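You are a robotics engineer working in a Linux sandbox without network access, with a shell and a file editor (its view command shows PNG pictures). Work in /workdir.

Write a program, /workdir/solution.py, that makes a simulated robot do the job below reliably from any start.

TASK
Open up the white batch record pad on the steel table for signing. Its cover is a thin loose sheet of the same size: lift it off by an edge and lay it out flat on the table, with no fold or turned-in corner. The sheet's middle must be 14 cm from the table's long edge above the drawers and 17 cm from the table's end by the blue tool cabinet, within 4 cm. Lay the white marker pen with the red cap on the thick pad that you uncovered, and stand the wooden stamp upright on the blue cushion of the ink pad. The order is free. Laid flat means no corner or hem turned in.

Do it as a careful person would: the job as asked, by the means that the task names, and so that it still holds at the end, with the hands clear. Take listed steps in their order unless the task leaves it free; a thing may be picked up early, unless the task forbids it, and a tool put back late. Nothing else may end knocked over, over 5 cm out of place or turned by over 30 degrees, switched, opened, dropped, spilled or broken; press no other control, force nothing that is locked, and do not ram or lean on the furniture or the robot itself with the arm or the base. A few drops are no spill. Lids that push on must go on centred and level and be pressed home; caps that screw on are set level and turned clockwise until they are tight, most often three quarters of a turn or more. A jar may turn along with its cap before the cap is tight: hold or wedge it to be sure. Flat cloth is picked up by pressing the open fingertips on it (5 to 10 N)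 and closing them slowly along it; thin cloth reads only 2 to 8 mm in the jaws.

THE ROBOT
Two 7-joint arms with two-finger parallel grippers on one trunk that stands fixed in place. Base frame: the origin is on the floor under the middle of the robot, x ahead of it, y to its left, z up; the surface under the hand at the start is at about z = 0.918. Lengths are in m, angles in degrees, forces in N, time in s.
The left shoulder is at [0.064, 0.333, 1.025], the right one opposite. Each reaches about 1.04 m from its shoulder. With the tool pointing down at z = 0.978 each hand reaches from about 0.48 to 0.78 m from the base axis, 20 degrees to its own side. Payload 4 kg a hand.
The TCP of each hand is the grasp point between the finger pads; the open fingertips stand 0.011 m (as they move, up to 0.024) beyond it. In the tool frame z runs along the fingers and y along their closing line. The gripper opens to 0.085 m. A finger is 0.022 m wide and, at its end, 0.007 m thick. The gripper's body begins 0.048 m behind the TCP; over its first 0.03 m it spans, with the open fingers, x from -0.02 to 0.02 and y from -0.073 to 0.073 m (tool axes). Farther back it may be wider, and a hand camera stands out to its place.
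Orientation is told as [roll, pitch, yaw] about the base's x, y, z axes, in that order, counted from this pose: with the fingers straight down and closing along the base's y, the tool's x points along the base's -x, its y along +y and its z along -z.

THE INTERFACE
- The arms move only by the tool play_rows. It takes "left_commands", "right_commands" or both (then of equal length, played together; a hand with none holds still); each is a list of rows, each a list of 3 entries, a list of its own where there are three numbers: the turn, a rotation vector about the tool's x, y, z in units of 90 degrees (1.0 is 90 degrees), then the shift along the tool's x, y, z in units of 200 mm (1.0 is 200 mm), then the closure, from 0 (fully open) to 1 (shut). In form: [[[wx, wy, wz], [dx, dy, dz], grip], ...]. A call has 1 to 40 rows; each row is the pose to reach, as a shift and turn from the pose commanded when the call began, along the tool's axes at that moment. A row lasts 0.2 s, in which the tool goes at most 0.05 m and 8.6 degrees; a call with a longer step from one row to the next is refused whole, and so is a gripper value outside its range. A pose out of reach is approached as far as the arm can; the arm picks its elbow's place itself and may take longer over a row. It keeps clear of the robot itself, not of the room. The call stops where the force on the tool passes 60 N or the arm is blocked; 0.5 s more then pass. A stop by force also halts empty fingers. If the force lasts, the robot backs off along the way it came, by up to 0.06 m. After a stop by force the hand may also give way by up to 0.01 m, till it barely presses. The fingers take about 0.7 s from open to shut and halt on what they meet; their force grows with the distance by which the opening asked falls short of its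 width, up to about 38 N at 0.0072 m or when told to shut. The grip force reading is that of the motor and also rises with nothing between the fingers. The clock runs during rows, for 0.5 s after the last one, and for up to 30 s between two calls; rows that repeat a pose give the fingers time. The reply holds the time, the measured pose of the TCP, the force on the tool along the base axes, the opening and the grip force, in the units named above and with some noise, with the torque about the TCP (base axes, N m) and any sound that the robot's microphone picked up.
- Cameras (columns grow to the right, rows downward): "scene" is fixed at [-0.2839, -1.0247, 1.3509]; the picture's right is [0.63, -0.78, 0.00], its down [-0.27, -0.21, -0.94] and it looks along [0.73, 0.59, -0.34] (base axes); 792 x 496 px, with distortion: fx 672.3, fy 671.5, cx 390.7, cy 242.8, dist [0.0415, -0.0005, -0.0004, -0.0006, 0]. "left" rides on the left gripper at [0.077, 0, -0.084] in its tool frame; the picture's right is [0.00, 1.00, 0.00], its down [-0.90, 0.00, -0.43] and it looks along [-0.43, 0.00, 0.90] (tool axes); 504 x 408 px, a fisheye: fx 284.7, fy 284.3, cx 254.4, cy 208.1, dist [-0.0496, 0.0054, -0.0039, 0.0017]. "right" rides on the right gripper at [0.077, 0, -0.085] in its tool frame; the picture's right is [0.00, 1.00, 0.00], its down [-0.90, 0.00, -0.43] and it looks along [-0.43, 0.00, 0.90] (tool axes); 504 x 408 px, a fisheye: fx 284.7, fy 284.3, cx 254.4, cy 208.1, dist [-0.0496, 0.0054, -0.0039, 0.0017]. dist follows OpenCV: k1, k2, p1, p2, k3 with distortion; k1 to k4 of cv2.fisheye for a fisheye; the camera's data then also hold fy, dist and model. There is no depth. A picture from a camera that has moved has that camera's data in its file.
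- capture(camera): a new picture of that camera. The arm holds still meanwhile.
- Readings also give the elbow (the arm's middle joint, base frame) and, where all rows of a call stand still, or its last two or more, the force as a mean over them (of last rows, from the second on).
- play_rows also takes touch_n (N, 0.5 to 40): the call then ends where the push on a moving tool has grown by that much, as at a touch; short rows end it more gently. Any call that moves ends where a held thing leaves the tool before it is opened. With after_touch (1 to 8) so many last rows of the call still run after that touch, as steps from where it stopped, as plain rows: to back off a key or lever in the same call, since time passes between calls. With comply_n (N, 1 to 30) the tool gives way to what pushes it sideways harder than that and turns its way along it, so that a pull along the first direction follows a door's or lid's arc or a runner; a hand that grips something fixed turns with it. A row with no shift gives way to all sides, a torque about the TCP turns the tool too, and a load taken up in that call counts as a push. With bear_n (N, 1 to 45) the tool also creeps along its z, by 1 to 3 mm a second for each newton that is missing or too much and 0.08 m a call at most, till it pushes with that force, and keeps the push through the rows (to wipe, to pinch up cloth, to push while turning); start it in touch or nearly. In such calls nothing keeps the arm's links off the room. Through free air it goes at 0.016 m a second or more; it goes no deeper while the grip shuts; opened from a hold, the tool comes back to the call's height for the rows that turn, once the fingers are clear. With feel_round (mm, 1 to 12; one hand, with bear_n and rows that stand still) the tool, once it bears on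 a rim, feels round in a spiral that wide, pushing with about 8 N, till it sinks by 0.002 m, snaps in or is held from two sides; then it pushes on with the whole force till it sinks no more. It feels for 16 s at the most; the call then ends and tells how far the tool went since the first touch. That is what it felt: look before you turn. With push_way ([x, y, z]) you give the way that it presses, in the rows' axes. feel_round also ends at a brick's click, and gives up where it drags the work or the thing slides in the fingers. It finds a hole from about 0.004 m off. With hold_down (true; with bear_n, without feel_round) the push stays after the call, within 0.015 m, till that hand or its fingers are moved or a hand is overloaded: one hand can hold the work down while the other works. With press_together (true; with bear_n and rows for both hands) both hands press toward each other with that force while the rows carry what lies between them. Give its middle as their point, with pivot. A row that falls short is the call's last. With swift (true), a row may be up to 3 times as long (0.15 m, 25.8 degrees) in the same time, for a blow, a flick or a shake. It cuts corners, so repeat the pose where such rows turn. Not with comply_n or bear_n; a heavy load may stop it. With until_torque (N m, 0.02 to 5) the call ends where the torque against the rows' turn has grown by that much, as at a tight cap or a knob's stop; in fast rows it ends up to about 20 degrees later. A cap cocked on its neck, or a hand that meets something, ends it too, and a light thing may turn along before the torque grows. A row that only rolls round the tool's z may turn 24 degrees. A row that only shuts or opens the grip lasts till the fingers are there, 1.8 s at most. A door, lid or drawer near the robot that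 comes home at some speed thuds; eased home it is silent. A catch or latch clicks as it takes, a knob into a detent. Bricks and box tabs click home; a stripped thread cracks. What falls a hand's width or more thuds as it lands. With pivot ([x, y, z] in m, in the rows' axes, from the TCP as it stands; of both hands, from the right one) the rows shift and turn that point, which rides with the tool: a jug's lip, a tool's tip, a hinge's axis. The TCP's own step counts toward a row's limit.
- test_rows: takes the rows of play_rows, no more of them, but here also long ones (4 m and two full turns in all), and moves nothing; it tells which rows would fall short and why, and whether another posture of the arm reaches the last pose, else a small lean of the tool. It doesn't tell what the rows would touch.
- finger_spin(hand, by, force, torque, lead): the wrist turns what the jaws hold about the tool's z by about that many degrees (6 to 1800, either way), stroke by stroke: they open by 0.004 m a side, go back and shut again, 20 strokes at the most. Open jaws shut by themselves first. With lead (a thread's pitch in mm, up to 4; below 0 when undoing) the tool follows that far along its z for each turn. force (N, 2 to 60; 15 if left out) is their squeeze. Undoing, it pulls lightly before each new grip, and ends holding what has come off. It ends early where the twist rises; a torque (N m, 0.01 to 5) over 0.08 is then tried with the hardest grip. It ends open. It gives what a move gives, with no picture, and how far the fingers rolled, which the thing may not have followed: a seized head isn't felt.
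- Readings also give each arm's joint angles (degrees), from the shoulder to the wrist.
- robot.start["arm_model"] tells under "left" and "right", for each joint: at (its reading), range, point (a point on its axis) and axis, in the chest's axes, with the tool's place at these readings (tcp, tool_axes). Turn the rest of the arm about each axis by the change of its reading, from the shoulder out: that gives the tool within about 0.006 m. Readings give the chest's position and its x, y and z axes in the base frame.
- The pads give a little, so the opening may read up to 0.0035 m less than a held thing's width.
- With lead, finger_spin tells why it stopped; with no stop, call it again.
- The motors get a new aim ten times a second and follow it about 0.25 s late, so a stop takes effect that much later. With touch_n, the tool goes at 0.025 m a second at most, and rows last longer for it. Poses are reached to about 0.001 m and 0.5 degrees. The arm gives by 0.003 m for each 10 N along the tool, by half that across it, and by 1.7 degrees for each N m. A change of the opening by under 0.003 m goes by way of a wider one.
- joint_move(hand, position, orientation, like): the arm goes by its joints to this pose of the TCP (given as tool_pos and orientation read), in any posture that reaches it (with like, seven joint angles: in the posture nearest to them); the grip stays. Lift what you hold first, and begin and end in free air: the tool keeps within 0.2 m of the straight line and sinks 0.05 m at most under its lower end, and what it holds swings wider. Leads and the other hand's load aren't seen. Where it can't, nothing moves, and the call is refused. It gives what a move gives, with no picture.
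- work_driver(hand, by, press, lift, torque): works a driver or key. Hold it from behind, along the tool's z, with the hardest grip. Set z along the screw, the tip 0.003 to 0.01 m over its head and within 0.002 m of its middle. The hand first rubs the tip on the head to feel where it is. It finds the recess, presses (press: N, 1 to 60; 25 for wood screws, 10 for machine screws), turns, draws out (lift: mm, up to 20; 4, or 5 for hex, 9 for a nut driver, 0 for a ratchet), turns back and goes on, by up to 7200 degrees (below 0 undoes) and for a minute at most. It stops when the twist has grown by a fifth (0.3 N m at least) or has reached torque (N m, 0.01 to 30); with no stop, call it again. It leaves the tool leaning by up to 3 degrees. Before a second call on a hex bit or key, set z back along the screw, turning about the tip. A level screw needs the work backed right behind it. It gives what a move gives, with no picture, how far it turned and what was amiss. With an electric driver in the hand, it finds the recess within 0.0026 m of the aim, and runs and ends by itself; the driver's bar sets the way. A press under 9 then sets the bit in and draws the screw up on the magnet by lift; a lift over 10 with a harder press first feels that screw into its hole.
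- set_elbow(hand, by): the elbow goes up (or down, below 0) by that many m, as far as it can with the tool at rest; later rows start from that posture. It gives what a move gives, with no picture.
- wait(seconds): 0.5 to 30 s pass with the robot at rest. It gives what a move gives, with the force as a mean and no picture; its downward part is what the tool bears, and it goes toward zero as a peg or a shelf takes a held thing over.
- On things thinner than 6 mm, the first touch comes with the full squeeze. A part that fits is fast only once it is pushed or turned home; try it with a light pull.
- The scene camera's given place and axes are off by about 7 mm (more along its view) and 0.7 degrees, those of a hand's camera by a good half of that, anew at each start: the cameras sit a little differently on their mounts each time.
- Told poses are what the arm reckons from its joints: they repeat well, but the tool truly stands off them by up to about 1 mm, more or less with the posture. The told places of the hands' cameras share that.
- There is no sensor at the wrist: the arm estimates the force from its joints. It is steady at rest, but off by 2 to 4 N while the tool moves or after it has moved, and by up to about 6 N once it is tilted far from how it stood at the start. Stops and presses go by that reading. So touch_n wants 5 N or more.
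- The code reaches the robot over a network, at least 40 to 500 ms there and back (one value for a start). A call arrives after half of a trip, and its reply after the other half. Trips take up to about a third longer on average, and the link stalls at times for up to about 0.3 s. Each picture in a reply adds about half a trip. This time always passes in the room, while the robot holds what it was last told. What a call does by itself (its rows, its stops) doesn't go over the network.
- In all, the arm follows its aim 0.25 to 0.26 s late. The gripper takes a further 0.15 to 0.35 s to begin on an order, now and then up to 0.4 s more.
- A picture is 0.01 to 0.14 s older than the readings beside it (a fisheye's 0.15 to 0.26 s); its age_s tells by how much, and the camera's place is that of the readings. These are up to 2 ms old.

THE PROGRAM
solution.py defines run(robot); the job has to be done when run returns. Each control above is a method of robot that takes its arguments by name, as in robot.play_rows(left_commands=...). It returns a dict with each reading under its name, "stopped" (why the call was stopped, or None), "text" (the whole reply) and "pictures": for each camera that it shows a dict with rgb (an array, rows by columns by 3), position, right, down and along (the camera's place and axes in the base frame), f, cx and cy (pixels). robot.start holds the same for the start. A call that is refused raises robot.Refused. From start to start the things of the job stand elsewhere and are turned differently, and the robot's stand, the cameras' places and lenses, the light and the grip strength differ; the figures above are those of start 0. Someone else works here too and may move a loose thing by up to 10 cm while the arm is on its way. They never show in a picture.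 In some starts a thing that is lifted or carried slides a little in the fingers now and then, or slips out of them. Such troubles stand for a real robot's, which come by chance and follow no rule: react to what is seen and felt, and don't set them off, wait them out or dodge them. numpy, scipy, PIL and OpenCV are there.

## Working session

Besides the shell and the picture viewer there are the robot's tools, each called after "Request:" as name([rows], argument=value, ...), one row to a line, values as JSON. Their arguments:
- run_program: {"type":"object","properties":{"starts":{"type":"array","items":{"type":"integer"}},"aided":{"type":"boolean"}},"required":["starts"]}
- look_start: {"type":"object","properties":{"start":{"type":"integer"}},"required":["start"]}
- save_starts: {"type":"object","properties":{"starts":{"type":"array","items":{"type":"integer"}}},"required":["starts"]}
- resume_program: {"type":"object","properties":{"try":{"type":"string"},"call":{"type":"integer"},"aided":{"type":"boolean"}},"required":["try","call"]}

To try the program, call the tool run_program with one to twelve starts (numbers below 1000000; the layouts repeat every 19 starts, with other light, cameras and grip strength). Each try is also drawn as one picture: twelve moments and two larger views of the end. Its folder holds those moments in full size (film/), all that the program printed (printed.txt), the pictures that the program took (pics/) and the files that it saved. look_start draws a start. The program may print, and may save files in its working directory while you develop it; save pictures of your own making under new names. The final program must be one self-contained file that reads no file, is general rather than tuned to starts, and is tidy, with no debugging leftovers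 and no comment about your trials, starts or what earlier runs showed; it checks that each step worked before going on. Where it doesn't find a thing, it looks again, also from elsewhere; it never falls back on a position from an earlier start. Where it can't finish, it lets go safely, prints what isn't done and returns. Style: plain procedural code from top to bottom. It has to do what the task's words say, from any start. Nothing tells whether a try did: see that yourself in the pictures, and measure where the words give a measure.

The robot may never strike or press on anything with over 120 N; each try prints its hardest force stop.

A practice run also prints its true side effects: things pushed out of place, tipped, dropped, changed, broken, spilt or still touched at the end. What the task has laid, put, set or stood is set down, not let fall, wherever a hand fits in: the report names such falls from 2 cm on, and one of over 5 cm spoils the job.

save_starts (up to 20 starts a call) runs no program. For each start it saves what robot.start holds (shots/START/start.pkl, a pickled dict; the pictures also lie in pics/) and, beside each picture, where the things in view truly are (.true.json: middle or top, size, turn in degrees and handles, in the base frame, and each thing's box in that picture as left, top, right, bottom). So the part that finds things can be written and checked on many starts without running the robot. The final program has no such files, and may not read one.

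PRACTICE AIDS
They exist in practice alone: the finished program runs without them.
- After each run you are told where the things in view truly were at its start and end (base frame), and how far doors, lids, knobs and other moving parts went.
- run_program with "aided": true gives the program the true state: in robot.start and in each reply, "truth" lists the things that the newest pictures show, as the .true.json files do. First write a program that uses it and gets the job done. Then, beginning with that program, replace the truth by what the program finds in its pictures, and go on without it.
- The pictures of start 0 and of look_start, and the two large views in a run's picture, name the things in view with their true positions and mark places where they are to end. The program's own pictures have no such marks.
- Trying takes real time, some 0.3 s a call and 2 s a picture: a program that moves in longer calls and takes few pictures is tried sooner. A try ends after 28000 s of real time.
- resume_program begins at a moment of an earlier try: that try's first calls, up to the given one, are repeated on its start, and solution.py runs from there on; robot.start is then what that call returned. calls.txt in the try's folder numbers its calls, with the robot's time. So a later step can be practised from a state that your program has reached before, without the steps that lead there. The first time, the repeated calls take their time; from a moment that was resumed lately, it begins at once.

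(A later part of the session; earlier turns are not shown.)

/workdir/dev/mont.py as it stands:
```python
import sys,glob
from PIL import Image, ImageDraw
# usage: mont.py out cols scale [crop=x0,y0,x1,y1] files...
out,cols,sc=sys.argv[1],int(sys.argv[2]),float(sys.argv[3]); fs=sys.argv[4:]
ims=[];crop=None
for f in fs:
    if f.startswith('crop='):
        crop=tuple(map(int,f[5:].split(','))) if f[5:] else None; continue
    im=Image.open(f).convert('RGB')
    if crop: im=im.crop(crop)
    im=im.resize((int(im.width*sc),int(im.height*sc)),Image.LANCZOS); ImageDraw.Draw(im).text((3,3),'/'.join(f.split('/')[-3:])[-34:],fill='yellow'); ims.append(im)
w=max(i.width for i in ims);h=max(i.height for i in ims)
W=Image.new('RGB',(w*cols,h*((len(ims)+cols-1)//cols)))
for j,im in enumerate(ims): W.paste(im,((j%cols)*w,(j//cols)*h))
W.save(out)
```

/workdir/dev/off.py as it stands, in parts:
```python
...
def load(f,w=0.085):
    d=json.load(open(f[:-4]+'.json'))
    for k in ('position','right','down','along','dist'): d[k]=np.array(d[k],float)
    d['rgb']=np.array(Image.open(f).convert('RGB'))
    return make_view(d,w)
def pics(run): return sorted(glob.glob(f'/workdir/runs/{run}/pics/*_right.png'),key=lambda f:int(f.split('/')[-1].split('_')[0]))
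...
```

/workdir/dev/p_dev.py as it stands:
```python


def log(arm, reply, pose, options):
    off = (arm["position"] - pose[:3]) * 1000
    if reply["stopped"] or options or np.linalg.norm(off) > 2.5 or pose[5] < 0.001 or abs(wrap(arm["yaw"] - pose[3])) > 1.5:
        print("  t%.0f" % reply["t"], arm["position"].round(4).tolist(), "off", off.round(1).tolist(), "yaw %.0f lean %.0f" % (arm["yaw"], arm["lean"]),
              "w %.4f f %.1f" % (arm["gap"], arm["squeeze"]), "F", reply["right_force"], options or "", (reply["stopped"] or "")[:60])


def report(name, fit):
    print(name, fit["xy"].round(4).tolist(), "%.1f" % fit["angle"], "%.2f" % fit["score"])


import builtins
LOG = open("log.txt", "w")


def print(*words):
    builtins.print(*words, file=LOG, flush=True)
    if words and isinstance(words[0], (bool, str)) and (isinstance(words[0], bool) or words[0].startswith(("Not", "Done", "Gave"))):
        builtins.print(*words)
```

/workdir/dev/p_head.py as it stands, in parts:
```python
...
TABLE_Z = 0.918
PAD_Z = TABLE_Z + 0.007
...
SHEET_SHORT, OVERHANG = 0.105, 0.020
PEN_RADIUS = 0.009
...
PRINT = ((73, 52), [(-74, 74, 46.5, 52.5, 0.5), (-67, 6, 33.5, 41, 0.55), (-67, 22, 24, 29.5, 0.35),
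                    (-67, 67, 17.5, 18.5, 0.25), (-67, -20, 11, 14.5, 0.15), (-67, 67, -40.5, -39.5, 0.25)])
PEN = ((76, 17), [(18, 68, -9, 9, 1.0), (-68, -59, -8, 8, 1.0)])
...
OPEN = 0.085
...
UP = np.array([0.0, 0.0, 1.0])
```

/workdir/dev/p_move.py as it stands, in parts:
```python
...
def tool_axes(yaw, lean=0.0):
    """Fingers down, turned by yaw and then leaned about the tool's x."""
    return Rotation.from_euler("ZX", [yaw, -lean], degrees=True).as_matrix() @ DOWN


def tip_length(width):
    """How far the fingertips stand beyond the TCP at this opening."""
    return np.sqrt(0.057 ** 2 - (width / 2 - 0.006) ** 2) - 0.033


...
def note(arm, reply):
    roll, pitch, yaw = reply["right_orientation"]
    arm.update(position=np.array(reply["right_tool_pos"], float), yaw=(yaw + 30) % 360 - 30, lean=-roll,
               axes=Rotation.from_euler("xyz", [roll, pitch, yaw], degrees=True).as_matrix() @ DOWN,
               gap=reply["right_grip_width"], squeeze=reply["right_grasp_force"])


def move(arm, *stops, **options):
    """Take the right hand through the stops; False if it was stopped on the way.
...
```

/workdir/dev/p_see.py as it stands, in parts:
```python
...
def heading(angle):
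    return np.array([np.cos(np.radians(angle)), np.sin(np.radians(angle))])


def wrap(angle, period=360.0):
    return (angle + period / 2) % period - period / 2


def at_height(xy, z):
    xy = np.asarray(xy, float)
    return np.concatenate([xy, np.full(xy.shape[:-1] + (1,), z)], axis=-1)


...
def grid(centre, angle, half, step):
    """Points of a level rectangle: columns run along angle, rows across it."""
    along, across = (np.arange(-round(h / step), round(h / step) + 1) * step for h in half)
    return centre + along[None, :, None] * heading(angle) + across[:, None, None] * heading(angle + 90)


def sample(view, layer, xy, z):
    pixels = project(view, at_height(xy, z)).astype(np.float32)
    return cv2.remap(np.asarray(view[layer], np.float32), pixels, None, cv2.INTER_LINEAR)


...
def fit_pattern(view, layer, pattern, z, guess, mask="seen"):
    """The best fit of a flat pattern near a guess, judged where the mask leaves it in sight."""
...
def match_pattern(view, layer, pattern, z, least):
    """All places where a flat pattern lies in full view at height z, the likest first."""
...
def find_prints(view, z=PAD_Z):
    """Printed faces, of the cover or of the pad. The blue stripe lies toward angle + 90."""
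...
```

```bash
cd /workdir; for s in 8 17; do echo == $s; sed -n '5,200p' runs/014_start$s/log.txt | sed 's/np.float64//g' | cut -c1-190; done; echo == 3; sed -n '/^True/,$p' runs/014_start3/log.txt | sed 's/np.float64//g'| cut -c1-190 | head -34; python3 dev/off.py 013_start0 014_start8 014_start17 014_start3
```

```text
== 8
shift [ 0.0002 -0.0013  0.    ]
cover [0.4183, -0.58] -90.2 0.91
goal {'xy': array([ 0.42542355, -0.79395271]), 'angle': (-89.5)}
goal {'xy': array([ 0.4238138 , -0.79591121]), 'angle': (-88.5)}
cover [0.4182, -0.5798] -90.3 0.92
  t59 [0.4184, -0.5806, 0.9566] off [0.2, -0.8, -0.1] yaw 90 lean -0 w 0.0000 f 19.9 F [-0.3, 0.2, 0.7]  
  t61 [0.4182, -0.5793, 0.9498] off [-0.2, 1.3, 9.1] yaw 90 lean -0 w 0.0000 f 20.2 F [-0.3, -0.2, 1.9] {'touch_n': 5} stopped in row 7 (right hand): the force on the tool changed
  t63 [0.3984, -0.5802, 0.9498] off [0.1, -0.3, 0.0] yaw 90 lean -0 w 0.0000 f 19.5 F [0.3, -0.7, 3.5] {'bear_n': 3} 
  t64 [0.3979, -0.5803, 0.9685] off [-0.5, -0.1, -1.3] yaw 90 lean -0 w 0.0000 f 19.9 F [-0.9, -0.4, -1.4]  
  t66 [0.3983, -0.5803, 1.0887] off [0.4, 0.0, 0.7] yaw 90 lean -0 w 0.0000 f 20.1 F [-0.1, -1.2, 0.4]  
cover [0.3979, -0.5802] -90.2 0.89
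  t77 [0.3255, -0.5801, 0.9439] off [0.2, -0.1, 7.6] yaw 90 lean 48 w 0.0139 f 0.1 F [-0.8, 0.3, 0.6] {'touch_n': 5} stopped in row 11 (right hand): the force on the tool change
  t79 [0.3398, -0.5802, 0.9441] off [0.3, -0.1, 0.2] yaw 90 lean 48 w 0.0139 f 0.0 F [-2.3, 1.3, 0.0] {'touch_n': 15} 
  t81 [0.3435, -0.5798, 0.9681] off [0.0, 0.4, -0.7] yaw 90 lean 48 w 0.0007 f 32.7 F [-1.9, 1.4, -0.9]  
  t88 [0.3874, -0.7962, 1.0458] off [0.5, -0.4, -0.8] yaw 90 lean 55 w 0.0007 f 33.0 F [-1.3, 1.2, -1.7]  
  t92 [0.3515, -0.7954, 0.9523] off [-0.4, 0.3, 0.7] yaw 90 lean 55 w 0.0007 f 32.6 F [-1.1, 1.8, -0.9] {'touch_n': 10} 
cover [0.419, -0.7953] -90.4 0.90
True
  t105 [0.4252, -0.0311, 1.0911] off [-1.7, 0.7, 3.1] yaw 206 lean 0 w 0.0852 f 0.2 F [0.0, 0.0, 0.6]  
cushion [0.428, -0.0316] 26.0 0.98
stamp [0.4838, -0.2216] 102.3 0.86
stamp [0.4827, -0.2378] 106.2 0.96
stamp [0.4826, -0.2373] 106.3 0.96
grasp {'position': array([ 0.48264929, -0.23732299,  0.98      ]), 'yaw': (286.28638617469835), 'lean': 0, 'score': (-6.806912650830554e-05)}
  t115 [0.4827, -0.2376, 0.9796] off [0.1, -0.3, -0.4] yaw 286 lean -0 w 0.0547 f 0.1 F [-0.2, -0.1, 0.8] {'touch_n': 8} 
  t116 [0.4827, -0.2376, 0.9801] off [0.0, 0.0, 0.5] yaw 286 lean -0 w 0.0312 f 33.2 F [-0.7, -0.1, 1.3]  
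carry [[0.483, -0.238, 1.012, 286.3], [0.455, -0.135, 1.012, 246.147], [0.428, -0.032, 1.012, 205.994]] -9.6
  t118 [0.4823, -0.2372, 1.012] off [-0.4, 0.4, -0.1] yaw 286 lean -0 w 0.0312 f 32.7 F [-0.4, 0.2, -1.2]  
  t122 [0.4291, -0.0316, 1.0123] off [1.0, -0.1, 0.2] yaw 206 lean -0 w 0.0312 f 32.6 F [-1.0, -1.3, 0.1]  
cushion [0.4282, -0.0308] 26.0 0.99
  t126 [0.4292, -0.0317, 0.9943] off [0.1, -0.1, 8.2] yaw 206 lean 0 w 0.0312 f 32.8 F [-1.7, -1.0, 1.2] {'touch_n': 5} stopped in row 16 (right hand): the force on the tool change
cushion [0.4275, -0.0313] 26.0 0.99
stamp [0.4283, -0.0325] 26.3 0.93
True
  t136 [0.4161, -0.5799, 1.0902] off [-2.2, 0.1, 2.2] yaw 90 lean 0 w 0.0852 f 0.0 F [0.5, -0.5, 0.4]  
pad [0.4198, -0.5799] 90.2 0.92
marker [0.5711, -0.3846] -144.5 0.95
marker [0.571, -0.3851] -144.2 0.93
grasp {'position': array([ 0.56845048, -0.38158441,  0.94714984]), 'yaw': (215.81979509742735), 'lean': -12, 'score': (-17.219055292251667)}
  t146 [0.5682, -0.3816, 0.9472] off [-0.3, -0.0, 0.1] yaw 216 lean -12 w 0.0365 f 0.0 F [-1.3, -0.9, 1.1] {'touch_n': 8} 
  t148 [0.5683, -0.3816, 0.9473] off [0.1, 0.0, 0.1] yaw 216 lean -12 w 0.0168 f 32.8 F [-1.5, -0.8, 0.8]  
carry [[0.568, -0.382, 0.979, 216.0], [0.452, -0.45, 0.979, 243.112], [0.415, -0.58, 0.979, 270.223]] -10.644896894282244
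  t149 [0.5683, -0.3815, 0.9795] off [0.0, 0.1, 0.2] yaw 216 lean -12 w 0.0168 f 33.2 F [-0.9, -0.3, -0.3]  
  t154 [0.4155, -0.5793, 0.9809] off [0.0, 0.7, 1.6] yaw 270 lean -12 w 0.0000 f 24.1 F [-0.9, -0.3, -0.5]  stopped in row 19 (right hand): the held thing left the tool
pad [0.4198, -0.5804] 90.0 0.90
marker [0.4363, -0.5226] -100.8 0.95
marker [0.4364, -0.5225] -100.9 0.95
marker [0.4353, -0.5252] -101.3 0.94
pad [0.4199, -0.5809] 90.0 0.90
marker [0.4364, -0.5228] -100.8 0.96
marker [0.4368, -0.5207] -100.8 0.92
marker [0.4374, -0.5212] -101.2 0.87
grasp {'position': array([ 0.43743976, -0.52118436,  0.944     ]), 'yaw': (78.82002604652575), 'lean': 0, 'score': (-0.000399869767371257)}
  t180 [0.4374, -0.521, 0.9479] off [-0.0, 0.2, 3.9] yaw 79 lean -0 w 0.0365 f 0.0 F [-0.4, 0.6, 1.1] {'touch_n': 8} stopped in row 7 (right hand): the force on the tool changed
  t181 [0.4373, -0.5209, 0.9491] off [-0.1, 0.1, 1.2] yaw 79 lean -0 w 0.0168 f 32.2 F [-0.9, 0.4, 2.7]  
carry [[0.437, -0.521, 0.981, 78.9], [0.428, -0.551, 0.981, 84.465], [0.42, -0.581, 0.981, 90.031]] -9.6
  t182 [0.4375, -0.5214, 0.9794] off [0.2, -0.5, -1.7] yaw 79 lean -0 w 0.0168 f 32.7 F [-0.8, -0.2, 0.3]  
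  t184 [0.4196, -0.5808, 0.9816] off [-0.1, -0.1, 0.5] yaw 90 lean 0 w 0.0168 f 32.8 F [1.1, 0.4, 0.8]  
  t190 [0.4198, -0.5805, 0.9498] off [0.2, 0.3, 1.7] yaw 90 lean 0 w 0.0168 f 32.8 F [-0.9, -1.2, 3.6] {'touch_n': 5} 
  t191 [0.4199, -0.5805, 0.9495] off [0.1, 0.0, 1.4] yaw 90 lean 0 w 0.0168 f 32.8 F [-1.5, -0.4, 6.9] {'touch_n': 5} 
pad [0.4197, -0.5706] 95.2 0.54
marker [0.4091, -0.5831] -89.9 0.96
True
== 17
shift [-0.005 -0.005  0.   ]
cover [0.3682, -0.58] -90.6 0.91
goal {'xy': array([ 0.36824464, -0.79800979]), 'angle': (-90.0)}
goal {'xy': array([ 0.36824464, -0.80200979]), 'angle': (-90.0)}
cover [0.3686, -0.5801] -90.8 0.91
  t60 [0.3685, -0.5801, 0.9558] off [-0.1, 0.0, -0.9] yaw 90 lean -0 w 0.0000 f 35.7 F [1.3, 0.1, 0.3]  
  t62 [0.3687, -0.5801, 0.9496] off [0.2, 0.0, 8.9] yaw 90 lean -0 w 0.0000 f 35.5 F [0.2, 0.5, 1.4] {'touch_n': 5} stopped in row 8 (right hand): the force on the tool changed
  t65 [0.3482, -0.5802, 0.95] off [-0.0, -0.4, 0.4] yaw 90 lean -0 w 0.0000 f 35.1 F [2.1, 0.2, 2.5] {'bear_n': 3} 
  t66 [0.3479, -0.5795, 0.9682] off [-0.3, 0.7, -1.8] yaw 90 lean -0 w 0.0000 f 34.9 F [1.2, -0.4, 0.8]  
  t68 [0.3476, -0.5804, 1.0886] off [-0.3, -0.9, 0.6] yaw 90 lean -0 w 0.0000 f 35.6 F [0.5, -0.2, -0.8]  
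cover [0.3476, -0.5804] -90.5 0.90
  t79 [0.2744, -0.5799, 0.9438] off [-0.6, -0.2, 7.5] yaw 89 lean 48 w 0.0140 f 0.1 F [0.7, -0.1, 1.4] {'touch_n': 5} stopped in row 12 (right hand): the force on the tool change
  t82 [0.2885, -0.5798, 0.944] off [0.1, 0.2, 0.2] yaw 89 lean 48 w 0.0140 f 0.1 F [-1.8, 0.2, 2.6] {'touch_n': 15} 
  t86 [0.2923, -0.5801, 0.9685] off [0.3, -0.2, -0.1] yaw 89 lean 48 w 0.0000 f 35.8 F [0.4, 0.4, -0.6]  
cover [0.3581, -0.5808] -91.5 0.89
  t94 [0.3566, -0.5803, 0.9561] off [-1.5, 0.5, -0.6] yaw 90 lean 0 w 0.0000 f 30.9 F [0.8, 0.4, 0.4]  
  t96 [0.3566, -0.5804, 0.9497] off [0.0, -0.1, 9.0] yaw 90 lean 0 w 0.0000 f 31.1 F [-0.1, -0.2, 0.5] {'touch_n': 5} stopped in row 8 (right hand): the force on the tool changed
  t98 [0.3493, -0.5799, 0.9498] off [1.1, -0.1, 0.1] yaw 90 lean 0 w 0.0000 f 30.7 F [1.6, -0.3, 2.3] {'bear_n': 3} 
  t99 [0.3485, -0.5794, 0.9689] off [-0.8, 0.5, -0.9] yaw 90 lean 0 w 0.0000 f 30.8 F [0.1, 0.4, 0.7]  
  t100 [0.3482, -0.5792, 1.0875] off [-0.3, 0.2, -0.5] yaw 90 lean 0 w 0.0000 f 30.9 F [0.8, -0.6, 0.8]  
cover [0.3506, -0.5804] -91.6 0.89
  t112 [0.2778, -0.5786, 0.9437] off [-0.1, -0.2, 7.4] yaw 88 lean 48 w 0.0136 f 0.0 F [-0.4, -1.0, 0.7] {'touch_n': 5} stopped in row 11 (right hand): the force on the tool change
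  t114 [0.292, -0.5789, 0.9438] off [0.2, 0.1, 0.1] yaw 88 lean 48 w 0.0136 f 0.1 F [-1.7, -0.4, -0.1] {'touch_n': 15} 
  t116 [0.2962, -0.5793, 0.9679] off [0.6, -0.2, -0.5] yaw 89 lean 48 w 0.0012 f 44.0 F [-0.6, 1.1, -1.4]  
  t123 [0.3303, -0.801, 1.0469] off [-1.1, -0.0, 0.3] yaw 88 lean 55 w 0.0012 f 43.9 F [0.1, 1.2, -0.8]  
  t128 [0.2967, -0.7999, 0.9514] off [0.3, 0.0, -0.2] yaw 88 lean 55 w 0.0012 f 44.0 F [-0.9, 0.6, -0.2] {'touch_n': 10} 
cover [0.3637, -0.801] -91.8 0.90
True
  t140 [0.3828, -0.147, 1.0906] off [-2.2, -0.0, 2.6] yaw 81 lean -0 w 0.0852 f 0.1 F [-0.3, -0.4, 0.9]  
cushion [0.3905, -0.1418] 80.6 0.93
stamp [0.5813, -0.1907] 110.9 0.89
stamp [0.5931, -0.1875] 113.9 0.96
stamp [0.5934, -0.1875] 115.1 0.96
grasp {'position': array([ 0.59341319, -0.18750135,  0.98      ]), 'yaw': (115.11777038227467), 'lean': 0, 'score': (-7.6174913969268525)}
  t149 [0.5929, -0.1877, 0.9796] off [-0.5, -0.2, -0.4] yaw 115 lean -0 w 0.0552 f 0.1 F [1.3, 0.1, 0.4] {'touch_n': 8} 
  t151 [0.5932, -0.1875, 0.9802] off [0.3, 0.2, 0.6] yaw 115 lean 0 w 0.0312 f 44.0 F [0.8, -0.7, 1.1]  
carry [[0.593, -0.188, 1.012, 115.3], [0.492, -0.165, 1.012, 97.935], [0.39, -0.142, 1.012, 80.569]] -11.942795532989855
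  t152 [0.5931, -0.1877, 1.0124] off [-0.1, -0.2, 0.2] yaw 115 lean 0 w 0.0312 f 43.7 F [0.5, 0.7, -1.1]  
  t156 [0.3908, -0.1417, 1.0129] off [0.5, 0.3, 0.7] yaw 81 lean -0 w 0.0312 f 43.9 F [0.1, -0.7, 0.5]  
cushion [0.3905, -0.1424] 80.6 0.95
  t160 [0.3907, -0.1413, 0.9942] off [-0.1, 0.4, 8.0] yaw 81 lean -0 w 0.0312 f 44.1 F [-0.1, -0.8, 1.5] {'touch_n': 5} stopped in row 15 (right hand): the force on the tool change
cushion [0.3904, -0.1413] 80.7 0.93
stamp [0.3903, -0.1435] 80.3 0.96
True
pad [0.3683, -0.5814] 89.6 0.91
marker [0.4729, -0.4007] 58.9 0.92
marker [0.4735, -0.4009] 58.6 0.88
grasp {'position': array([ 0.48600511, -0.38041916,  0.944     ]), 'yaw': (58.585047699790834), 'lean': 0, 'score': (-5.316546780727807)}
  t177 [0.4867, -0.3806, 0.9575] off [0.7, -0.2, 13.5] yaw 58 lean 0 w 0.0364 f 0.4 F [-0.4, 0.6, 0.5] {'touch_n': 8} stopped in row 6 (right hand): the force on the tool changed
pad [0.3684, -0.5816] 89.6 0.91
marker [0.5389, -0.3372] 57.4 0.91
pad [0.3682, -0.5811] 89.7 0.91
marker [0.5386, -0.3382] 57.4 0.92
marker [0.5392, -0.3371] 57.8 0.89
grasp {'position': array([ 0.53916996, -0.33705092,  0.944     ]), 'yaw': (57.818754919760636), 'lean': 0, 'score': (-0.003093774598803165)}
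  t199 [0.539, -0.3369, 0.9437] off [-0.2, 0.2, -0.3] yaw 58 lean 0 w 0.0356 f 0.0 F [1.4, 0.4, 1.1] {'touch_n': 8} 
  t200 [0.5391, -0.337, 0.9436] off [0.1, -0.1, -0.1] yaw 58 lean 0 w 0.0164 f 44.1 F [1.2, 0.6, 0.7]  
carry [[0.539, -0.337, 0.976, 57.8], [0.405, -0.425, 0.976, 57.8], [0.368, -0.581, 0.976, 89.667]] -10.792285644004426
  t202 [0.5387, -0.3369, 0.9756] off [-0.4, 0.1, 0.0] yaw 58 lean 0 w 0.0164 f 43.6 F [0.6, 0.8, -0.3]  
  t207 [0.3678, -0.5806, 0.9757] off [-0.3, 0.5, 0.1] yaw 90 lean 0 w 0.0164 f 44.2 F [0.9, -0.4, 0.4]  
  t212 [0.3681, -0.5805, 0.9507] off [0.3, 0.1, 8.1] yaw 90 lean 0 w 0.0164 f 43.6 F [0.6, 0.0, 0.7] {'touch_n': 5} stopped in row 21 (right hand): the force on the tool change
pad [0.3682, -0.5819] 89.6 0.89
marker [0.367, -0.5809] 88.9 0.92
True
== 3
True
cushion [0.3392, -0.2242] 112.3 0.85
stamp [0.47, -0.3799] 42.7 0.97
stamp [0.4685, -0.3809] 42.7 0.94
grasp {'position': array([ 0.4685045 , -0.38093004,  0.98      ]), 'yaw': (222.65340571530365), 'lean': 0, 'score': (-0.0007670285765182428)}
  t136 [0.4686, -0.3804, 0.9801] off [0.1, 0.5, 0.1] yaw 223 lean 0 w 0.0552 f 0.1 F [1.6, 1.8, -1.8] {'touch_n': 8} 
  t138 [0.4688, -0.3803, 0.9806] off [0.2, 0.1, 0.5] yaw 223 lean -0 w 0.0313 f 31.3 F [-0.1, 0.5, -0.9]  
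carry [[0.469, -0.38, 1.056, 222.9], [0.404, -0.302, 1.056, 257.593], [0.339, -0.224, 1.056, 292.285]] -22.5
  t140 [0.4689, -0.3808, 1.055] off [0.1, -0.5, -0.6] yaw 223 lean 0 w 0.0313 f 31.7 F [1.9, 0.0, -1.4]  
  t144 [0.3385, -0.2239, 1.0561] off [-0.4, 0.1, 0.5] yaw 292 lean 0 w 0.0313 f 31.5 F [2.8, 0.3, -1.9]  
cushion [0.3353, -0.221] 111.3 0.86
  t153 [0.3392, -0.2237, 0.9963] off [0.7, 0.2, -0.7] yaw 292 lean 1 w 0.0313 f 31.5 F [1.9, 0.0, -2.1] {'touch_n': 5} 
  t154 [0.3385, -0.2241, 0.9947] off [0.0, -0.2, 8.1] yaw 292 lean 0 w 0.0313 f 31.8 F [1.2, -0.4, -2.8] {'touch_n': 5} stopped in row 6 (right hand): the force on the tool changed
cushion [0.3402, -0.2265] 112.4 0.85
stamp [0.3381, -0.2211] 112.1 0.93
True
pad [0.419, -0.5798] 89.7 0.91
marker [0.4888, -0.4629] -175.0 0.86
marker [0.4906, -0.4639] -175.3 0.90
pad [0.4191, -0.5805] 89.6 0.91
marker [0.4889, -0.4623] -174.9 0.86
marker [0.4911, -0.4633] -174.8 0.90
pad [0.4194, -0.5802] 89.6 0.91
marker [0.4891, -0.4628] -175.2 0.86
marker [0.4909, -0.464] -175.2 0.90
pad [0.4191, -0.5804] 89.6 0.91
marker [0.489, -0.4631] -175.2 0.87
marker [0.4913, -0.4638] -175.1 0.90
pad [0.4192, -0.5799] 89.7 0.91
marker [0.4894, -0.4624] -175.0 0.86
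marker [0.4919, -0.4635] -174.9 0.89
pad [0.4188, -0.5803] 89.6 0.91
marker [0.4888, -0.4626] -174.8 0.86
marker [0.491, -0.4635] -175.1 0.90
013_start0 2024 7.90328049659729
014_start8 1998 4.929786443710327
014_start17 1792 5.292632102966309
014_start3 1871 5.2533814907073975
```

View /workdir/dev/m.png

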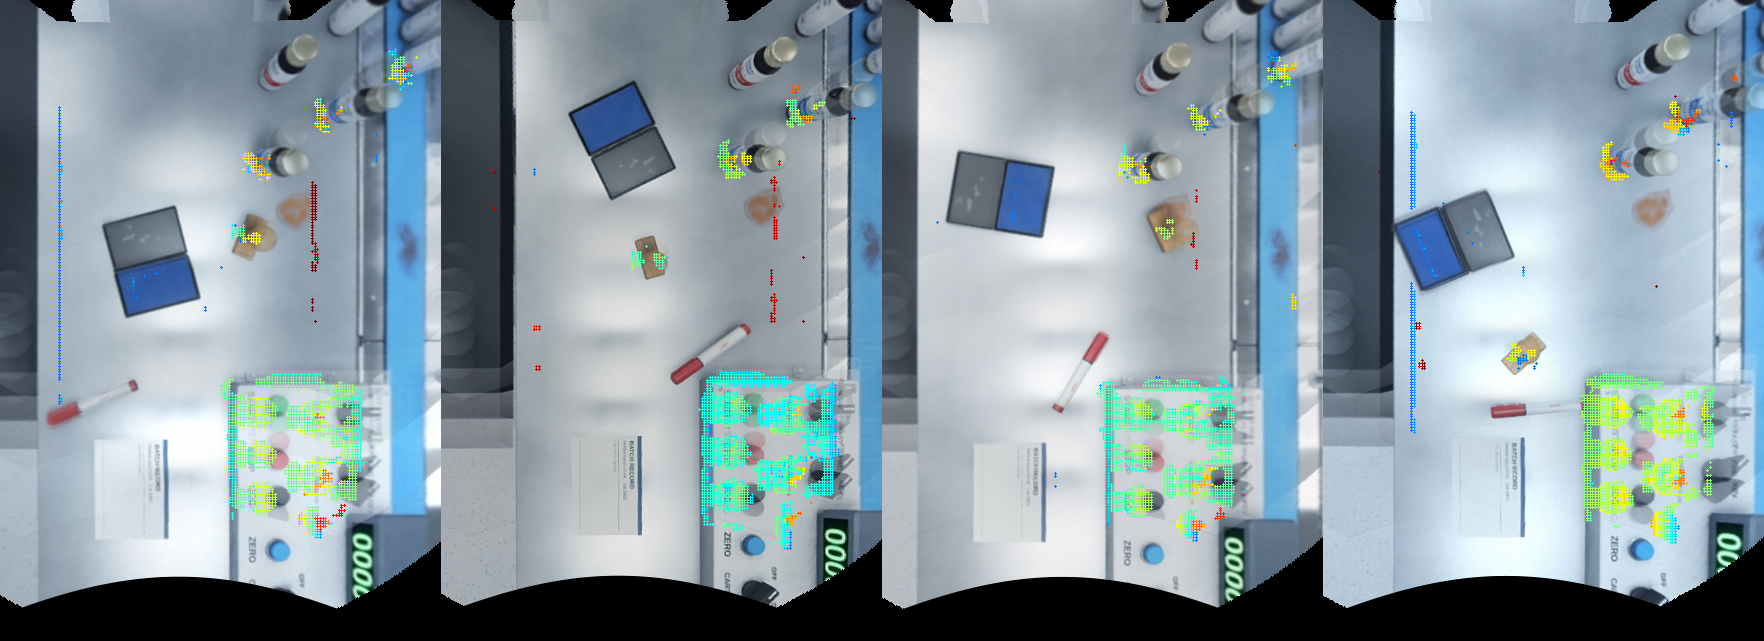

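```bash
cd /workdir; python3 - <<'E'
exec(open('dev/off.py').read().split("if __name__")[0])
import subprocess
F=[]
for run,sel in (('014_start3',None),('014_start17',None),('014_start8',None)):
    P=pics(run); print(run,[(i,p.split('/')[-1][:3],json.load(open(p[:-4]+'.json'))['position'][2]) for i,p in enumerate(P)][17:36])
E
grep -n "" runs/014_start3/log.txt | sed -n '6,24p' | cut -c1-170
```

```text
014_start3 [(17, '044', 1.1726), (18, '053', 1.1723), (19, '070', 1.173), (20, '073', 1.1727), (21, '075', 1.1714), (22, '077', 1.1278), (23, '085', 1.1402), (24, '094', 1.1723), (25, '096', 1.1733), (26, '098', 1.1735), (27, '101', 1.0929), (28, '104', 1.2525), (29, '106', 1.1724), (30, '109', 1.1728), (31, '111', 1.0923), (32, '114', 1.2521), (33, '117', 1.1731), (34, '119', 1.1723), (35, '121', 1.0926)]
014_start17 [(17, '043', 1.173), (18, '052', 1.1719), (19, '066', 1.1728), (20, '075', 1.1719), (21, '091', 1.1726), (22, '094', 1.1747), (23, '096', 1.1735), (24, '098', 1.1272), (25, '105', 1.0977), (26, '112', 1.1719), (27, '115', 1.1718), (28, '117', 1.1721), (29, '119', 1.093), (30, '127', 1.1731), (31, '129', 1.1722), (32, '132', 1.1727), (33, '134', 1.1726), (34, '136', 1.0928), (35, '143', 1.0607)]
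014_start8 [(17, '043', 1.173), (18, '052', 1.1714), (19, '068', 1.1724), (20, '071', 1.1752), (21, '073', 1.1724), (22, '075', 1.1275), (23, '083', 1.0974), (24, '090', 1.1727), (25, '093', 1.1749), (26, '095', 1.171), (27, '097', 1.0899), (28, '109', 1.1723), (29, '111', 1.1729), (30, '114', 1.1722), (31, '116', 1.1729), (32, '118', 1.0923), (33, '125', 1.0666), (34, '133', 1.1723), (35, '135', 1.252)]
6:cover [0.421, -0.5773] -90.9 0.91
7:goal {'xy': array([ 0.4144557 , -0.80522489]), 'angle': np.float64(-91.0)}
8:goal {'xy': array([ 0.41831227, -0.80334659]), 'angle': np.float64(-89.5)}
9:cover [0.4208, -0.5775] -91.0 0.91
10:  t76 [0.4202, -0.5779, 0.9564] off [-0.6, -0.4, -0.3] yaw 90 lean 0 w 0.0000 f 19.2 F [1.2, 1.1, -1.5]  
11:  t78 [0.4207, -0.5781, 0.9498] off [0.5, -0.2, 9.1] yaw 90 lean 0 w 0.0000 f 19.6 F [3.4, 0.1, -1.3] {'touch_n': 5} stopped in row 7 (right hand): the force on the to
12:  t80 [0.4013, -0.5758, 0.9499] off [0.3, 1.2, 0.1] yaw 90 lean 0 w 0.0000 f 18.6 F [2.1, 0.1, 2.9] {'bear_n': 3} 
13:  t82 [0.4007, -0.5763, 0.9678] off [-0.6, -0.5, -2.1] yaw 90 lean -0 w 0.0000 f 18.9 F [1.2, 0.2, -2.5]  
14:  t84 [0.3999, -0.5757, 1.0882] off [-0.8, 0.6, 0.2] yaw 90 lean -0 w 0.0000 f 19.6 F [1.9, 1.3, -2.7]  
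15:cover [0.4002, -0.5749] -90.7 0.91
16:  t96 [0.3272, -0.5735, 0.9441] off [-0.3, 0.5, 7.8] yaw 90 lean 48 w 0.0136 f 0.0 F [2.6, -1.7, 0.0] {'touch_n': 5} stopped in row 13 (right hand): the force on the t
17:  t98 [0.3403, -0.5741, 0.944] off [-0.9, -0.4, -0.1] yaw 89 lean 48 w 0.0136 f 0.1 F [-0.5, -1.7, 2.7] {'touch_n': 15} 
18:  t101 [0.3447, -0.574, 0.9677] off [0.9, 0.1, -0.9] yaw 89 lean 48 w 0.0012 f 31.5 F [2.0, -0.9, -0.6]  
19:  t108 [0.3816, -0.8026, 1.0455] off [0.2, 0.3, -1.1] yaw 89 lean 55 w 0.0012 f 31.8 F [1.7, -2.1, -2.6]  
20:  t113 [0.347, -0.8032, 0.9519] off [0.6, -0.7, 0.3] yaw 89 lean 55 w 0.0012 f 31.6 F [3.3, -0.6, -2.4] {'touch_n': 10} 
21:cover [0.4172, -0.8049] -91.0 0.90
22:True
23:cushion [0.3392, -0.2242] 112.3 0.85
24:stamp [0.47, -0.3799] 42.7 0.97
```

```bash
cd /workdir; python3 dev/mont.py dev/m.png 4 0.9 runs/014_start3/pics/{098,101}_right.png runs/014_start17/pics/{117,119,129,143}_right.png runs/014_start8/pics/{097,109,118,125,133}_right.png runs/014_start17/pics/066_right.png; sed -n '44,58p;98,106p' runs/014_start17/calls.txt
```

```text
44 71.6 s joint_move
45 73.2 s play_rows
46 76.4 s play_rows
47 79.3 s play_rows
48 81.5 s play_rows
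49 85.6 s play_rows
50 86.8 s play_rows
51 88.4 s play_rows
52 90.6 s play_rows
53 90.9 s capture
54 93.5 s play_rows
55 95.7 s play_rows
56 97.5 s play_rows
57 98.8 s play_rows
58 100.4 s play_rows
98 177.4 s play_rows
99 178.4 s play_rows
100 180.1 s play_rows
101 181.5 s play_rows
102 183.7 s play_rows
103 183.8 s capture
104 186.8 s play_rows
105 186.9 s capture
106 189.6 s play_rows
```

View /workdir/dev/m.png

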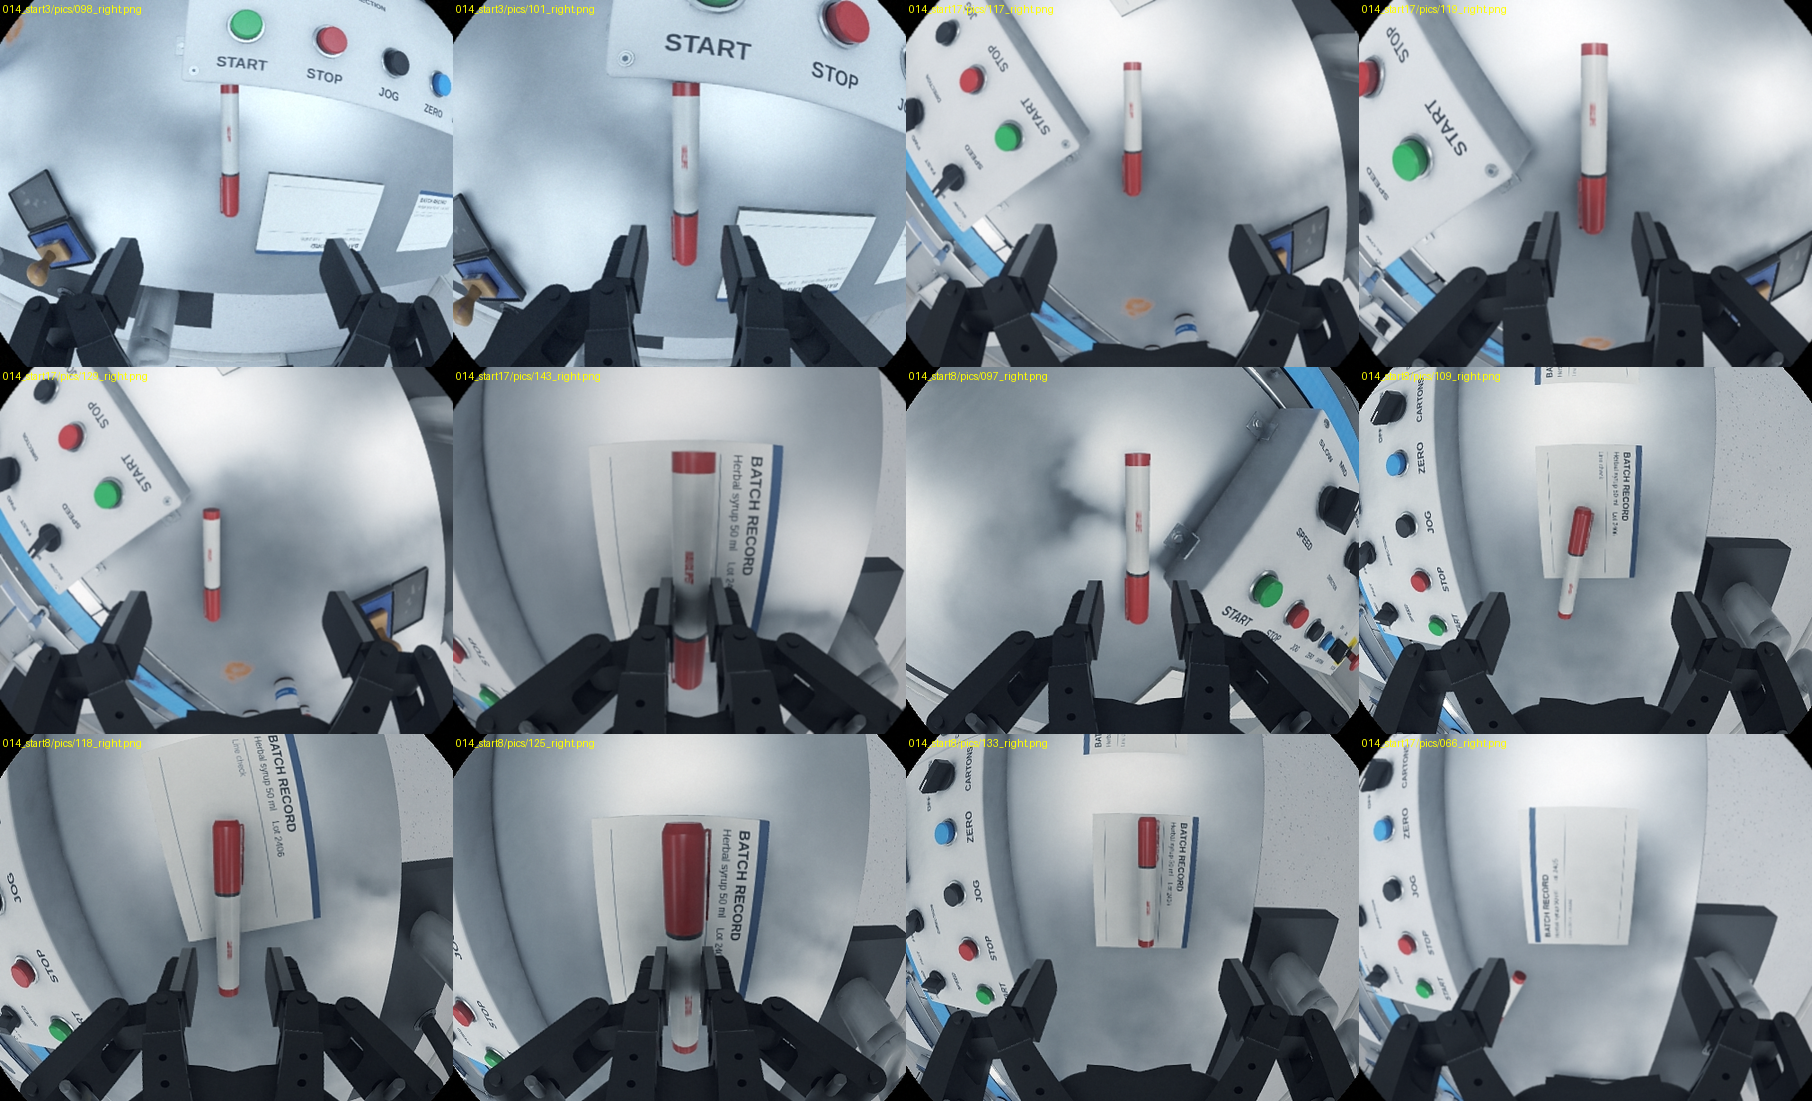

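```bash
cd /workdir; python3 - <<'E'
exec(open('dev/off.py').read().split("if __name__")[0])
v=load('runs/014_start3/pics/101_right.png',0.036)
z=TABLE_Z+PEN_RADIUS
f=fit_pattern(v,'red',PEN,z,dict(xy=np.array([0.49,-0.463]),angle=-175)); print(f, sample(v,'seen',grid(f['xy'],f['angle'],(0.076,0.017),0.005),z).mean())
print(match_pattern(v,'red',PEN,z,0.6))
tail, barrel = (grid(f["xy"] + o * heading(f["angle"]), f["angle"], h, 0.002) for o, h in ((-0.064, (0.004, 0.004)), (-0.02, (0.03, 0.004))))
print(np.median(sample(v,'grey',barrel,z)),np.median(v['grey'][v['seen']>0]),sample(v,'red',tail,z).mean())
ims=[]
for f,w in (('014_start3/pics/101',0.036),('014_start8/pics/125',0.0168),('013_start0/pics/083',0.031),('013_start0/pics/075',0.055),('014_start17/pics/117',0.085),('014_start8/pics/133',0.085)):
    v=load(f'runs/{f}_right.png',w); im=v['rgb'][...,::-1].copy(); im[v['seen']==0,1]=np.minimum(255,im[v['seen']==0,1].astype(int)+70); ims.append(im)
cv2.imwrite('dev/m.png',np.vstack([np.hstack(ims[:3]),np.hstack(ims[3:])]))
v=load('runs/014_start8/pics/133_right.png'); print(find_prints(v), fit_pattern(v,'ink',PRINT,PAD_Z,dict(xy=np.array([0.413,-0.581]),angle=89),'bare'))
E
```

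```text
{'xy': array([ 0.48935709, -0.46414911]), 'angle': np.float64(-175.33569190082005), 'score': np.float64(0.7619338035583496)} 0.98063076
[{'xy': array([ 0.47850032, -0.46391215]), 'angle': np.float64(-173.76823271678654), 'score': np.float64(0.834896445274353)}]
5.3562126 5.340443 0.7095672
[{'xy': array([ 0.41133761, -0.58036631]), 'angle': np.float64(88.85936513498416), 'score': np.float64(0.7730291485786438)}] {'xy': array([ 0.41143529, -0.58111422]), 'angle': np.float64(88.56174514542073), 'score': np.float64(0.8795994520187378)}
```

View /workdir/dev/m.png

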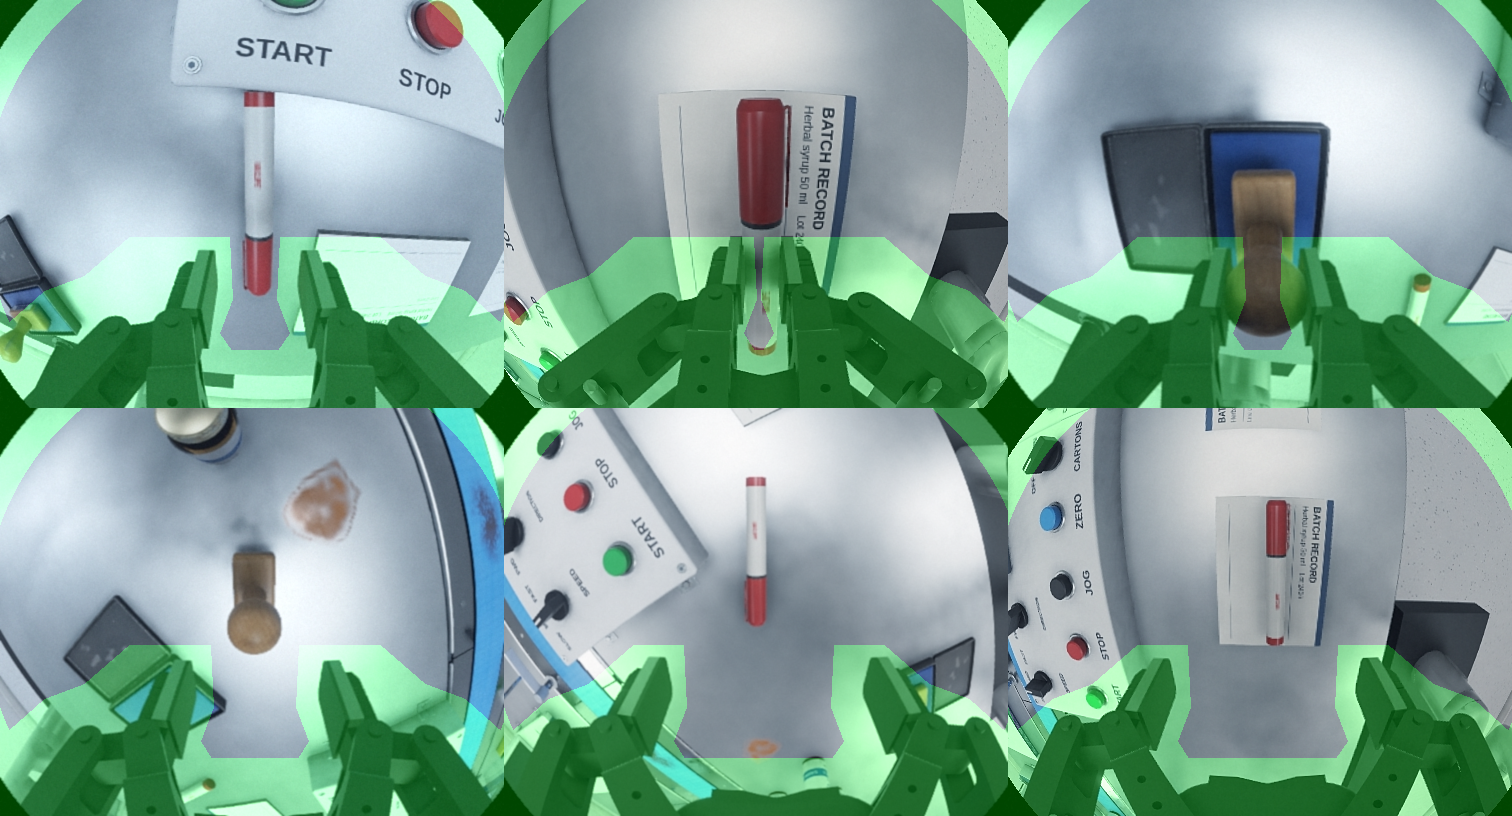

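```bash
cd /workdir; cat > dev/e10.py <<'E'

def run(robot):
    print = builtins.print
    arm = dict(robot=robot, width=OPEN, camera_shift=np.zeros(3), empty_squeeze=0.0)
    note(arm, robot.start)
    def tell(tag):
        r = robot.capture(camera="right")
        t = [t for t in r["truth"] if t["name"] == "batch record sheet"]
        tip = arm["position"] + arm["axes"] @ [0, arm["gap"] / 2, tip_length(arm["gap"])]
        print(tag, "tip", tip.round(4), "w", arm["gap"], arm["squeeze"], t[0]["own_corners"][:3] if t else None, t[0]["top_z"] if t else None)
    cover = dict(xy=np.array([0.3476, -0.5804]), angle=-90.5)
    facing = wrap(cover["angle"] + 90, 180)
    yaw, ahead = facing + 90, at_height(heading(facing), 0)
    def tip_at(place, lean, width, **pace):
        reach = tool_axes(yaw, lean) @ [0, width / 2, tip_length(width)]
        return dict(position=place - reach, yaw=yaw, lean=lean, width=width, **pace)
    lean, width = 48, 0.014
    edge = at_height(cover["xy"], TABLE_Z) - SHEET_SHORT / 2 * ahead
    move(arm, dict(width=width))
    move(arm, tip_at(edge - 0.007 * ahead + 0.032 * UP, lean, width), tip_at(edge - 0.007 * ahead + 0.012 * UP, lean, width, rows=3))
    move(arm, tip_at(edge - 0.007 * ahead - 0.003 * UP, lean, width, step=0.001), touch_n=5)
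    tell("touch")
    for i in range(4):
        move(arm, dict(position=arm["position"] + 0.0035 * ahead, step=0.002), touch_n=15)
        tell("push")
    for w in (0.010, 0.006, 0.002, 0):
        move(arm, dict(width=w))
        tell("close")
    for i in range(3):
        move(arm, dict(position=arm["position"] + 0.001 * ahead + 0.008 * UP, step=0.004))
        tell("lift")
E
cat dev/p_head.py dev/p_see.py dev/p_dev.py dev/p_move.py dev/p_job.py dev/e10.py > solution.py
```

```text
(no output)
```

Request:
resume_program(try="014_start17", call=44, aided=true)

```text
start 17: the program ran to its end; ended at 95 s after 26 calls; force stops 0; side effects: none; picture: runs/015_start17/film.png
truly, at the start (base frame, m): batch record sheet middle [0.37, -0.58, 0.925], its own corners [[0.318, -0.506, 0.925], [0.318, -0.654, 0.925], [0.423, -0.654, 0.925], [0.423, -0.506, 0.925]], 100% lying open; steel table top [0.47, -0.07, 0.918], turned 0.0 degrees; marker pen middle [0.474, -0.402, 0.927], turned 59.0 degrees; batch record pad middle [0.37, -0.58, 0.921], turned 90.0 degrees; rubber stamp middle [0.595, -0.188, 0.957], turned 115.0 degrees; ink pad top [0.392, -0.14, 0.932], turned 81.0 degrees; gold cap middle [0.56, -0.09, 1.007], turned -103.0 degrees; gold cap middle [0.571, 0.03, 1.007], turned -75.0 degrees; sample bottle middle [0.56, -0.09, 0.964], turned -103.0 degrees; reject bottle middle [0.571, 0.03, 0.964], turned -75.0 degrees; gold cap middle [0.659, -0.021, 1.007], turned -75.0 degrees; ink pad middle [0.356, -0.134, 0.926], turned 81.0 degrees; gold cap middle [0.58, 0.159, 1.007], turned -99.0 degrees; sample bottle middle [0.659, -0.021, 0.964], turned -75.0 degrees; gold cap middle [0.671, 0.109, 1.007], turned -108.0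 degrees; white bottle middle [0.58, 0.159, 0.964], turned -99.0 degrees
truly, at the end (base frame, m): batch record sheet middle [0.358, -0.58, 0.925], its own corners [[0.307, -0.506, 0.925], [0.305, -0.654, 0.925], [0.41, -0.655, 0.925], [0.412, -0.507, 0.925]], 100% lying open; steel table top [0.47, -0.07, 0.918], turned 0.0 degrees; marker pen middle [0.474, -0.402, 0.927], turned 59.0 degrees; batch record pad middle [0.37, -0.58, 0.921], turned 90.0 degrees; rubber stamp middle [0.595, -0.188, 0.957], turned 115.0 degrees; ink pad top [0.392, -0.14, 0.932], turned 81.0 degrees; right table drawer middle [0.382, -0.5, 0.761], slid to 0.0 (shut 0.0, open 0.3); jog button middle [0.557, -0.595, 0.982], slid to -0.0 (shut 0.0, open 0.004); stop button middle [0.557, -0.53, 0.982], slid to -0.0 (shut 0.0, open 0.004); counter reset button middle [0.557, -0.66, 0.982], slid to -0.0 (shut 0.0, open 0.004); start button middle [0.557, -0.465, 0.982], slid to -0.0 (shut 0.0, open 0.004); carton belt switch middle [0.559, -0.72, 0.986], turned to 0.0 degrees (shut 0.0, open 90.0); gold cap middle [0.562, 0.271, 1.007], turned -114.0 degrees; gold cap middle [0.546, 0.421, 1.011], turned -89.0 degrees; gold cap middle [0.58, 0.159, 1.007], turned -99.0 degrees; white bottle middle [0.562, 0.271, 0.964], turned -114.0 degrees
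truly, parts that move: start button slides from 0 (shut) to 4 (open) mm: -0 at the start, -0 to -0 on the way, -0 at the end; stop button slides from 0 (shut) to 4 (open) mm: -0 at the start, -0 to -0 on the way, -0 at the end; jog button slides from 0 (shut) to 4 (open) mm: -0 at the start, -0 to -0 on the way, -0 at the end; speed dial turns from 0 (shut) to 90 (open) degrees: 45 at the start, 45 to 45 on the way, 45 at the end; direction switch turns from 0 (shut) to 90 (open) degrees: 0 at the start, 0 to 0 on the way, 0 at the end; counter reset button slides from 0 (shut) to 4 (open) mm: -0 at the start, -0 to -0 on the way, -0 at the end; carton belt switch turns from 0 (shut) to 90 (open) degrees: 0 at the start, 0 to 0 on the way, 0 at the end; emergency stop slides from 0 (shut) to 8 (open) mm: 0 at the start, 0 to 0 on the way, 0 at the end
touch tip [ 0.2876 -0.5794  0.9226] w 0.014 0.0 [[0.297, -0.506, 0.924], [0.297, -0.654, 0.924], [0.402, -0.654, 0.925]] 0.926
push tip [ 0.2914 -0.5801  0.9227] w 0.014 0.0 [[0.297, -0.506, 0.924], [0.297, -0.654, 0.924], [0.402, -0.654, 0.925]] 0.926
push tip [ 0.2942 -0.5803  0.9228] w 0.014 0.1 [[0.297, -0.506, 0.924], [0.297, -0.654, 0.924], [0.402, -0.654, 0.925]] 0.926
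push tip [ 0.2982 -0.5799  0.9227] w 0.014 0.1 [[0.298, -0.506, 0.924], [0.298, -0.654, 0.924], [0.403, -0.654, 0.925]] 0.926
push tip [ 0.3016 -0.5796  0.9225] w 0.014 0.1 [[0.301, -0.506, 0.924], [0.301, -0.654, 0.924], [0.406, -0.654, 0.925]] 0.926
close tip [ 0.3011 -0.5795  0.9214] w 0.0172 2.0 [[0.305, -0.506, 0.925], [0.305, -0.654, 0.925], [0.41, -0.654, 0.925]] 0.926
close tip [ 0.305  -0.5799  0.9251] w 0.0056 0.0 [[0.306, -0.506, 0.925], [0.305, -0.654, 0.925], [0.41, -0.654, 0.925]] 0.926
close tip [ 0.3044 -0.5799  0.9243] w 0.0076 0.1 [[0.306, -0.506, 0.925], [0.305, -0.654, 0.925], [0.41, -0.654, 0.925]] 0.926
close tip [ 0.3067 -0.5799  0.9273] w 0.0 35.7 [[0.307, -0.506, 0.925], [0.305, -0.654, 0.925], [0.41, -0.655, 0.925]] 0.926
lift tip [ 0.3075 -0.5792  0.9353] w 0.0 35.4 [[0.307, -0.506, 0.925], [0.305, -0.654, 0.925], [0.41, -0.655, 0.925]] 0.926
lift tip [ 0.3079 -0.5794  0.9435] w 0.0 36.0 [[0.307, -0.506, 0.925], [0.305, -0.654, 0.925], [0.41, -0.655, 0.925]] 0.926
lift tip [ 0.3098 -0.58    0.9512] w 0.0 35.6 [[0.307, -0.506, 0.925], [0.305, -0.654, 0.925], [0.41, -0.655, 0.925]] 0.926
```

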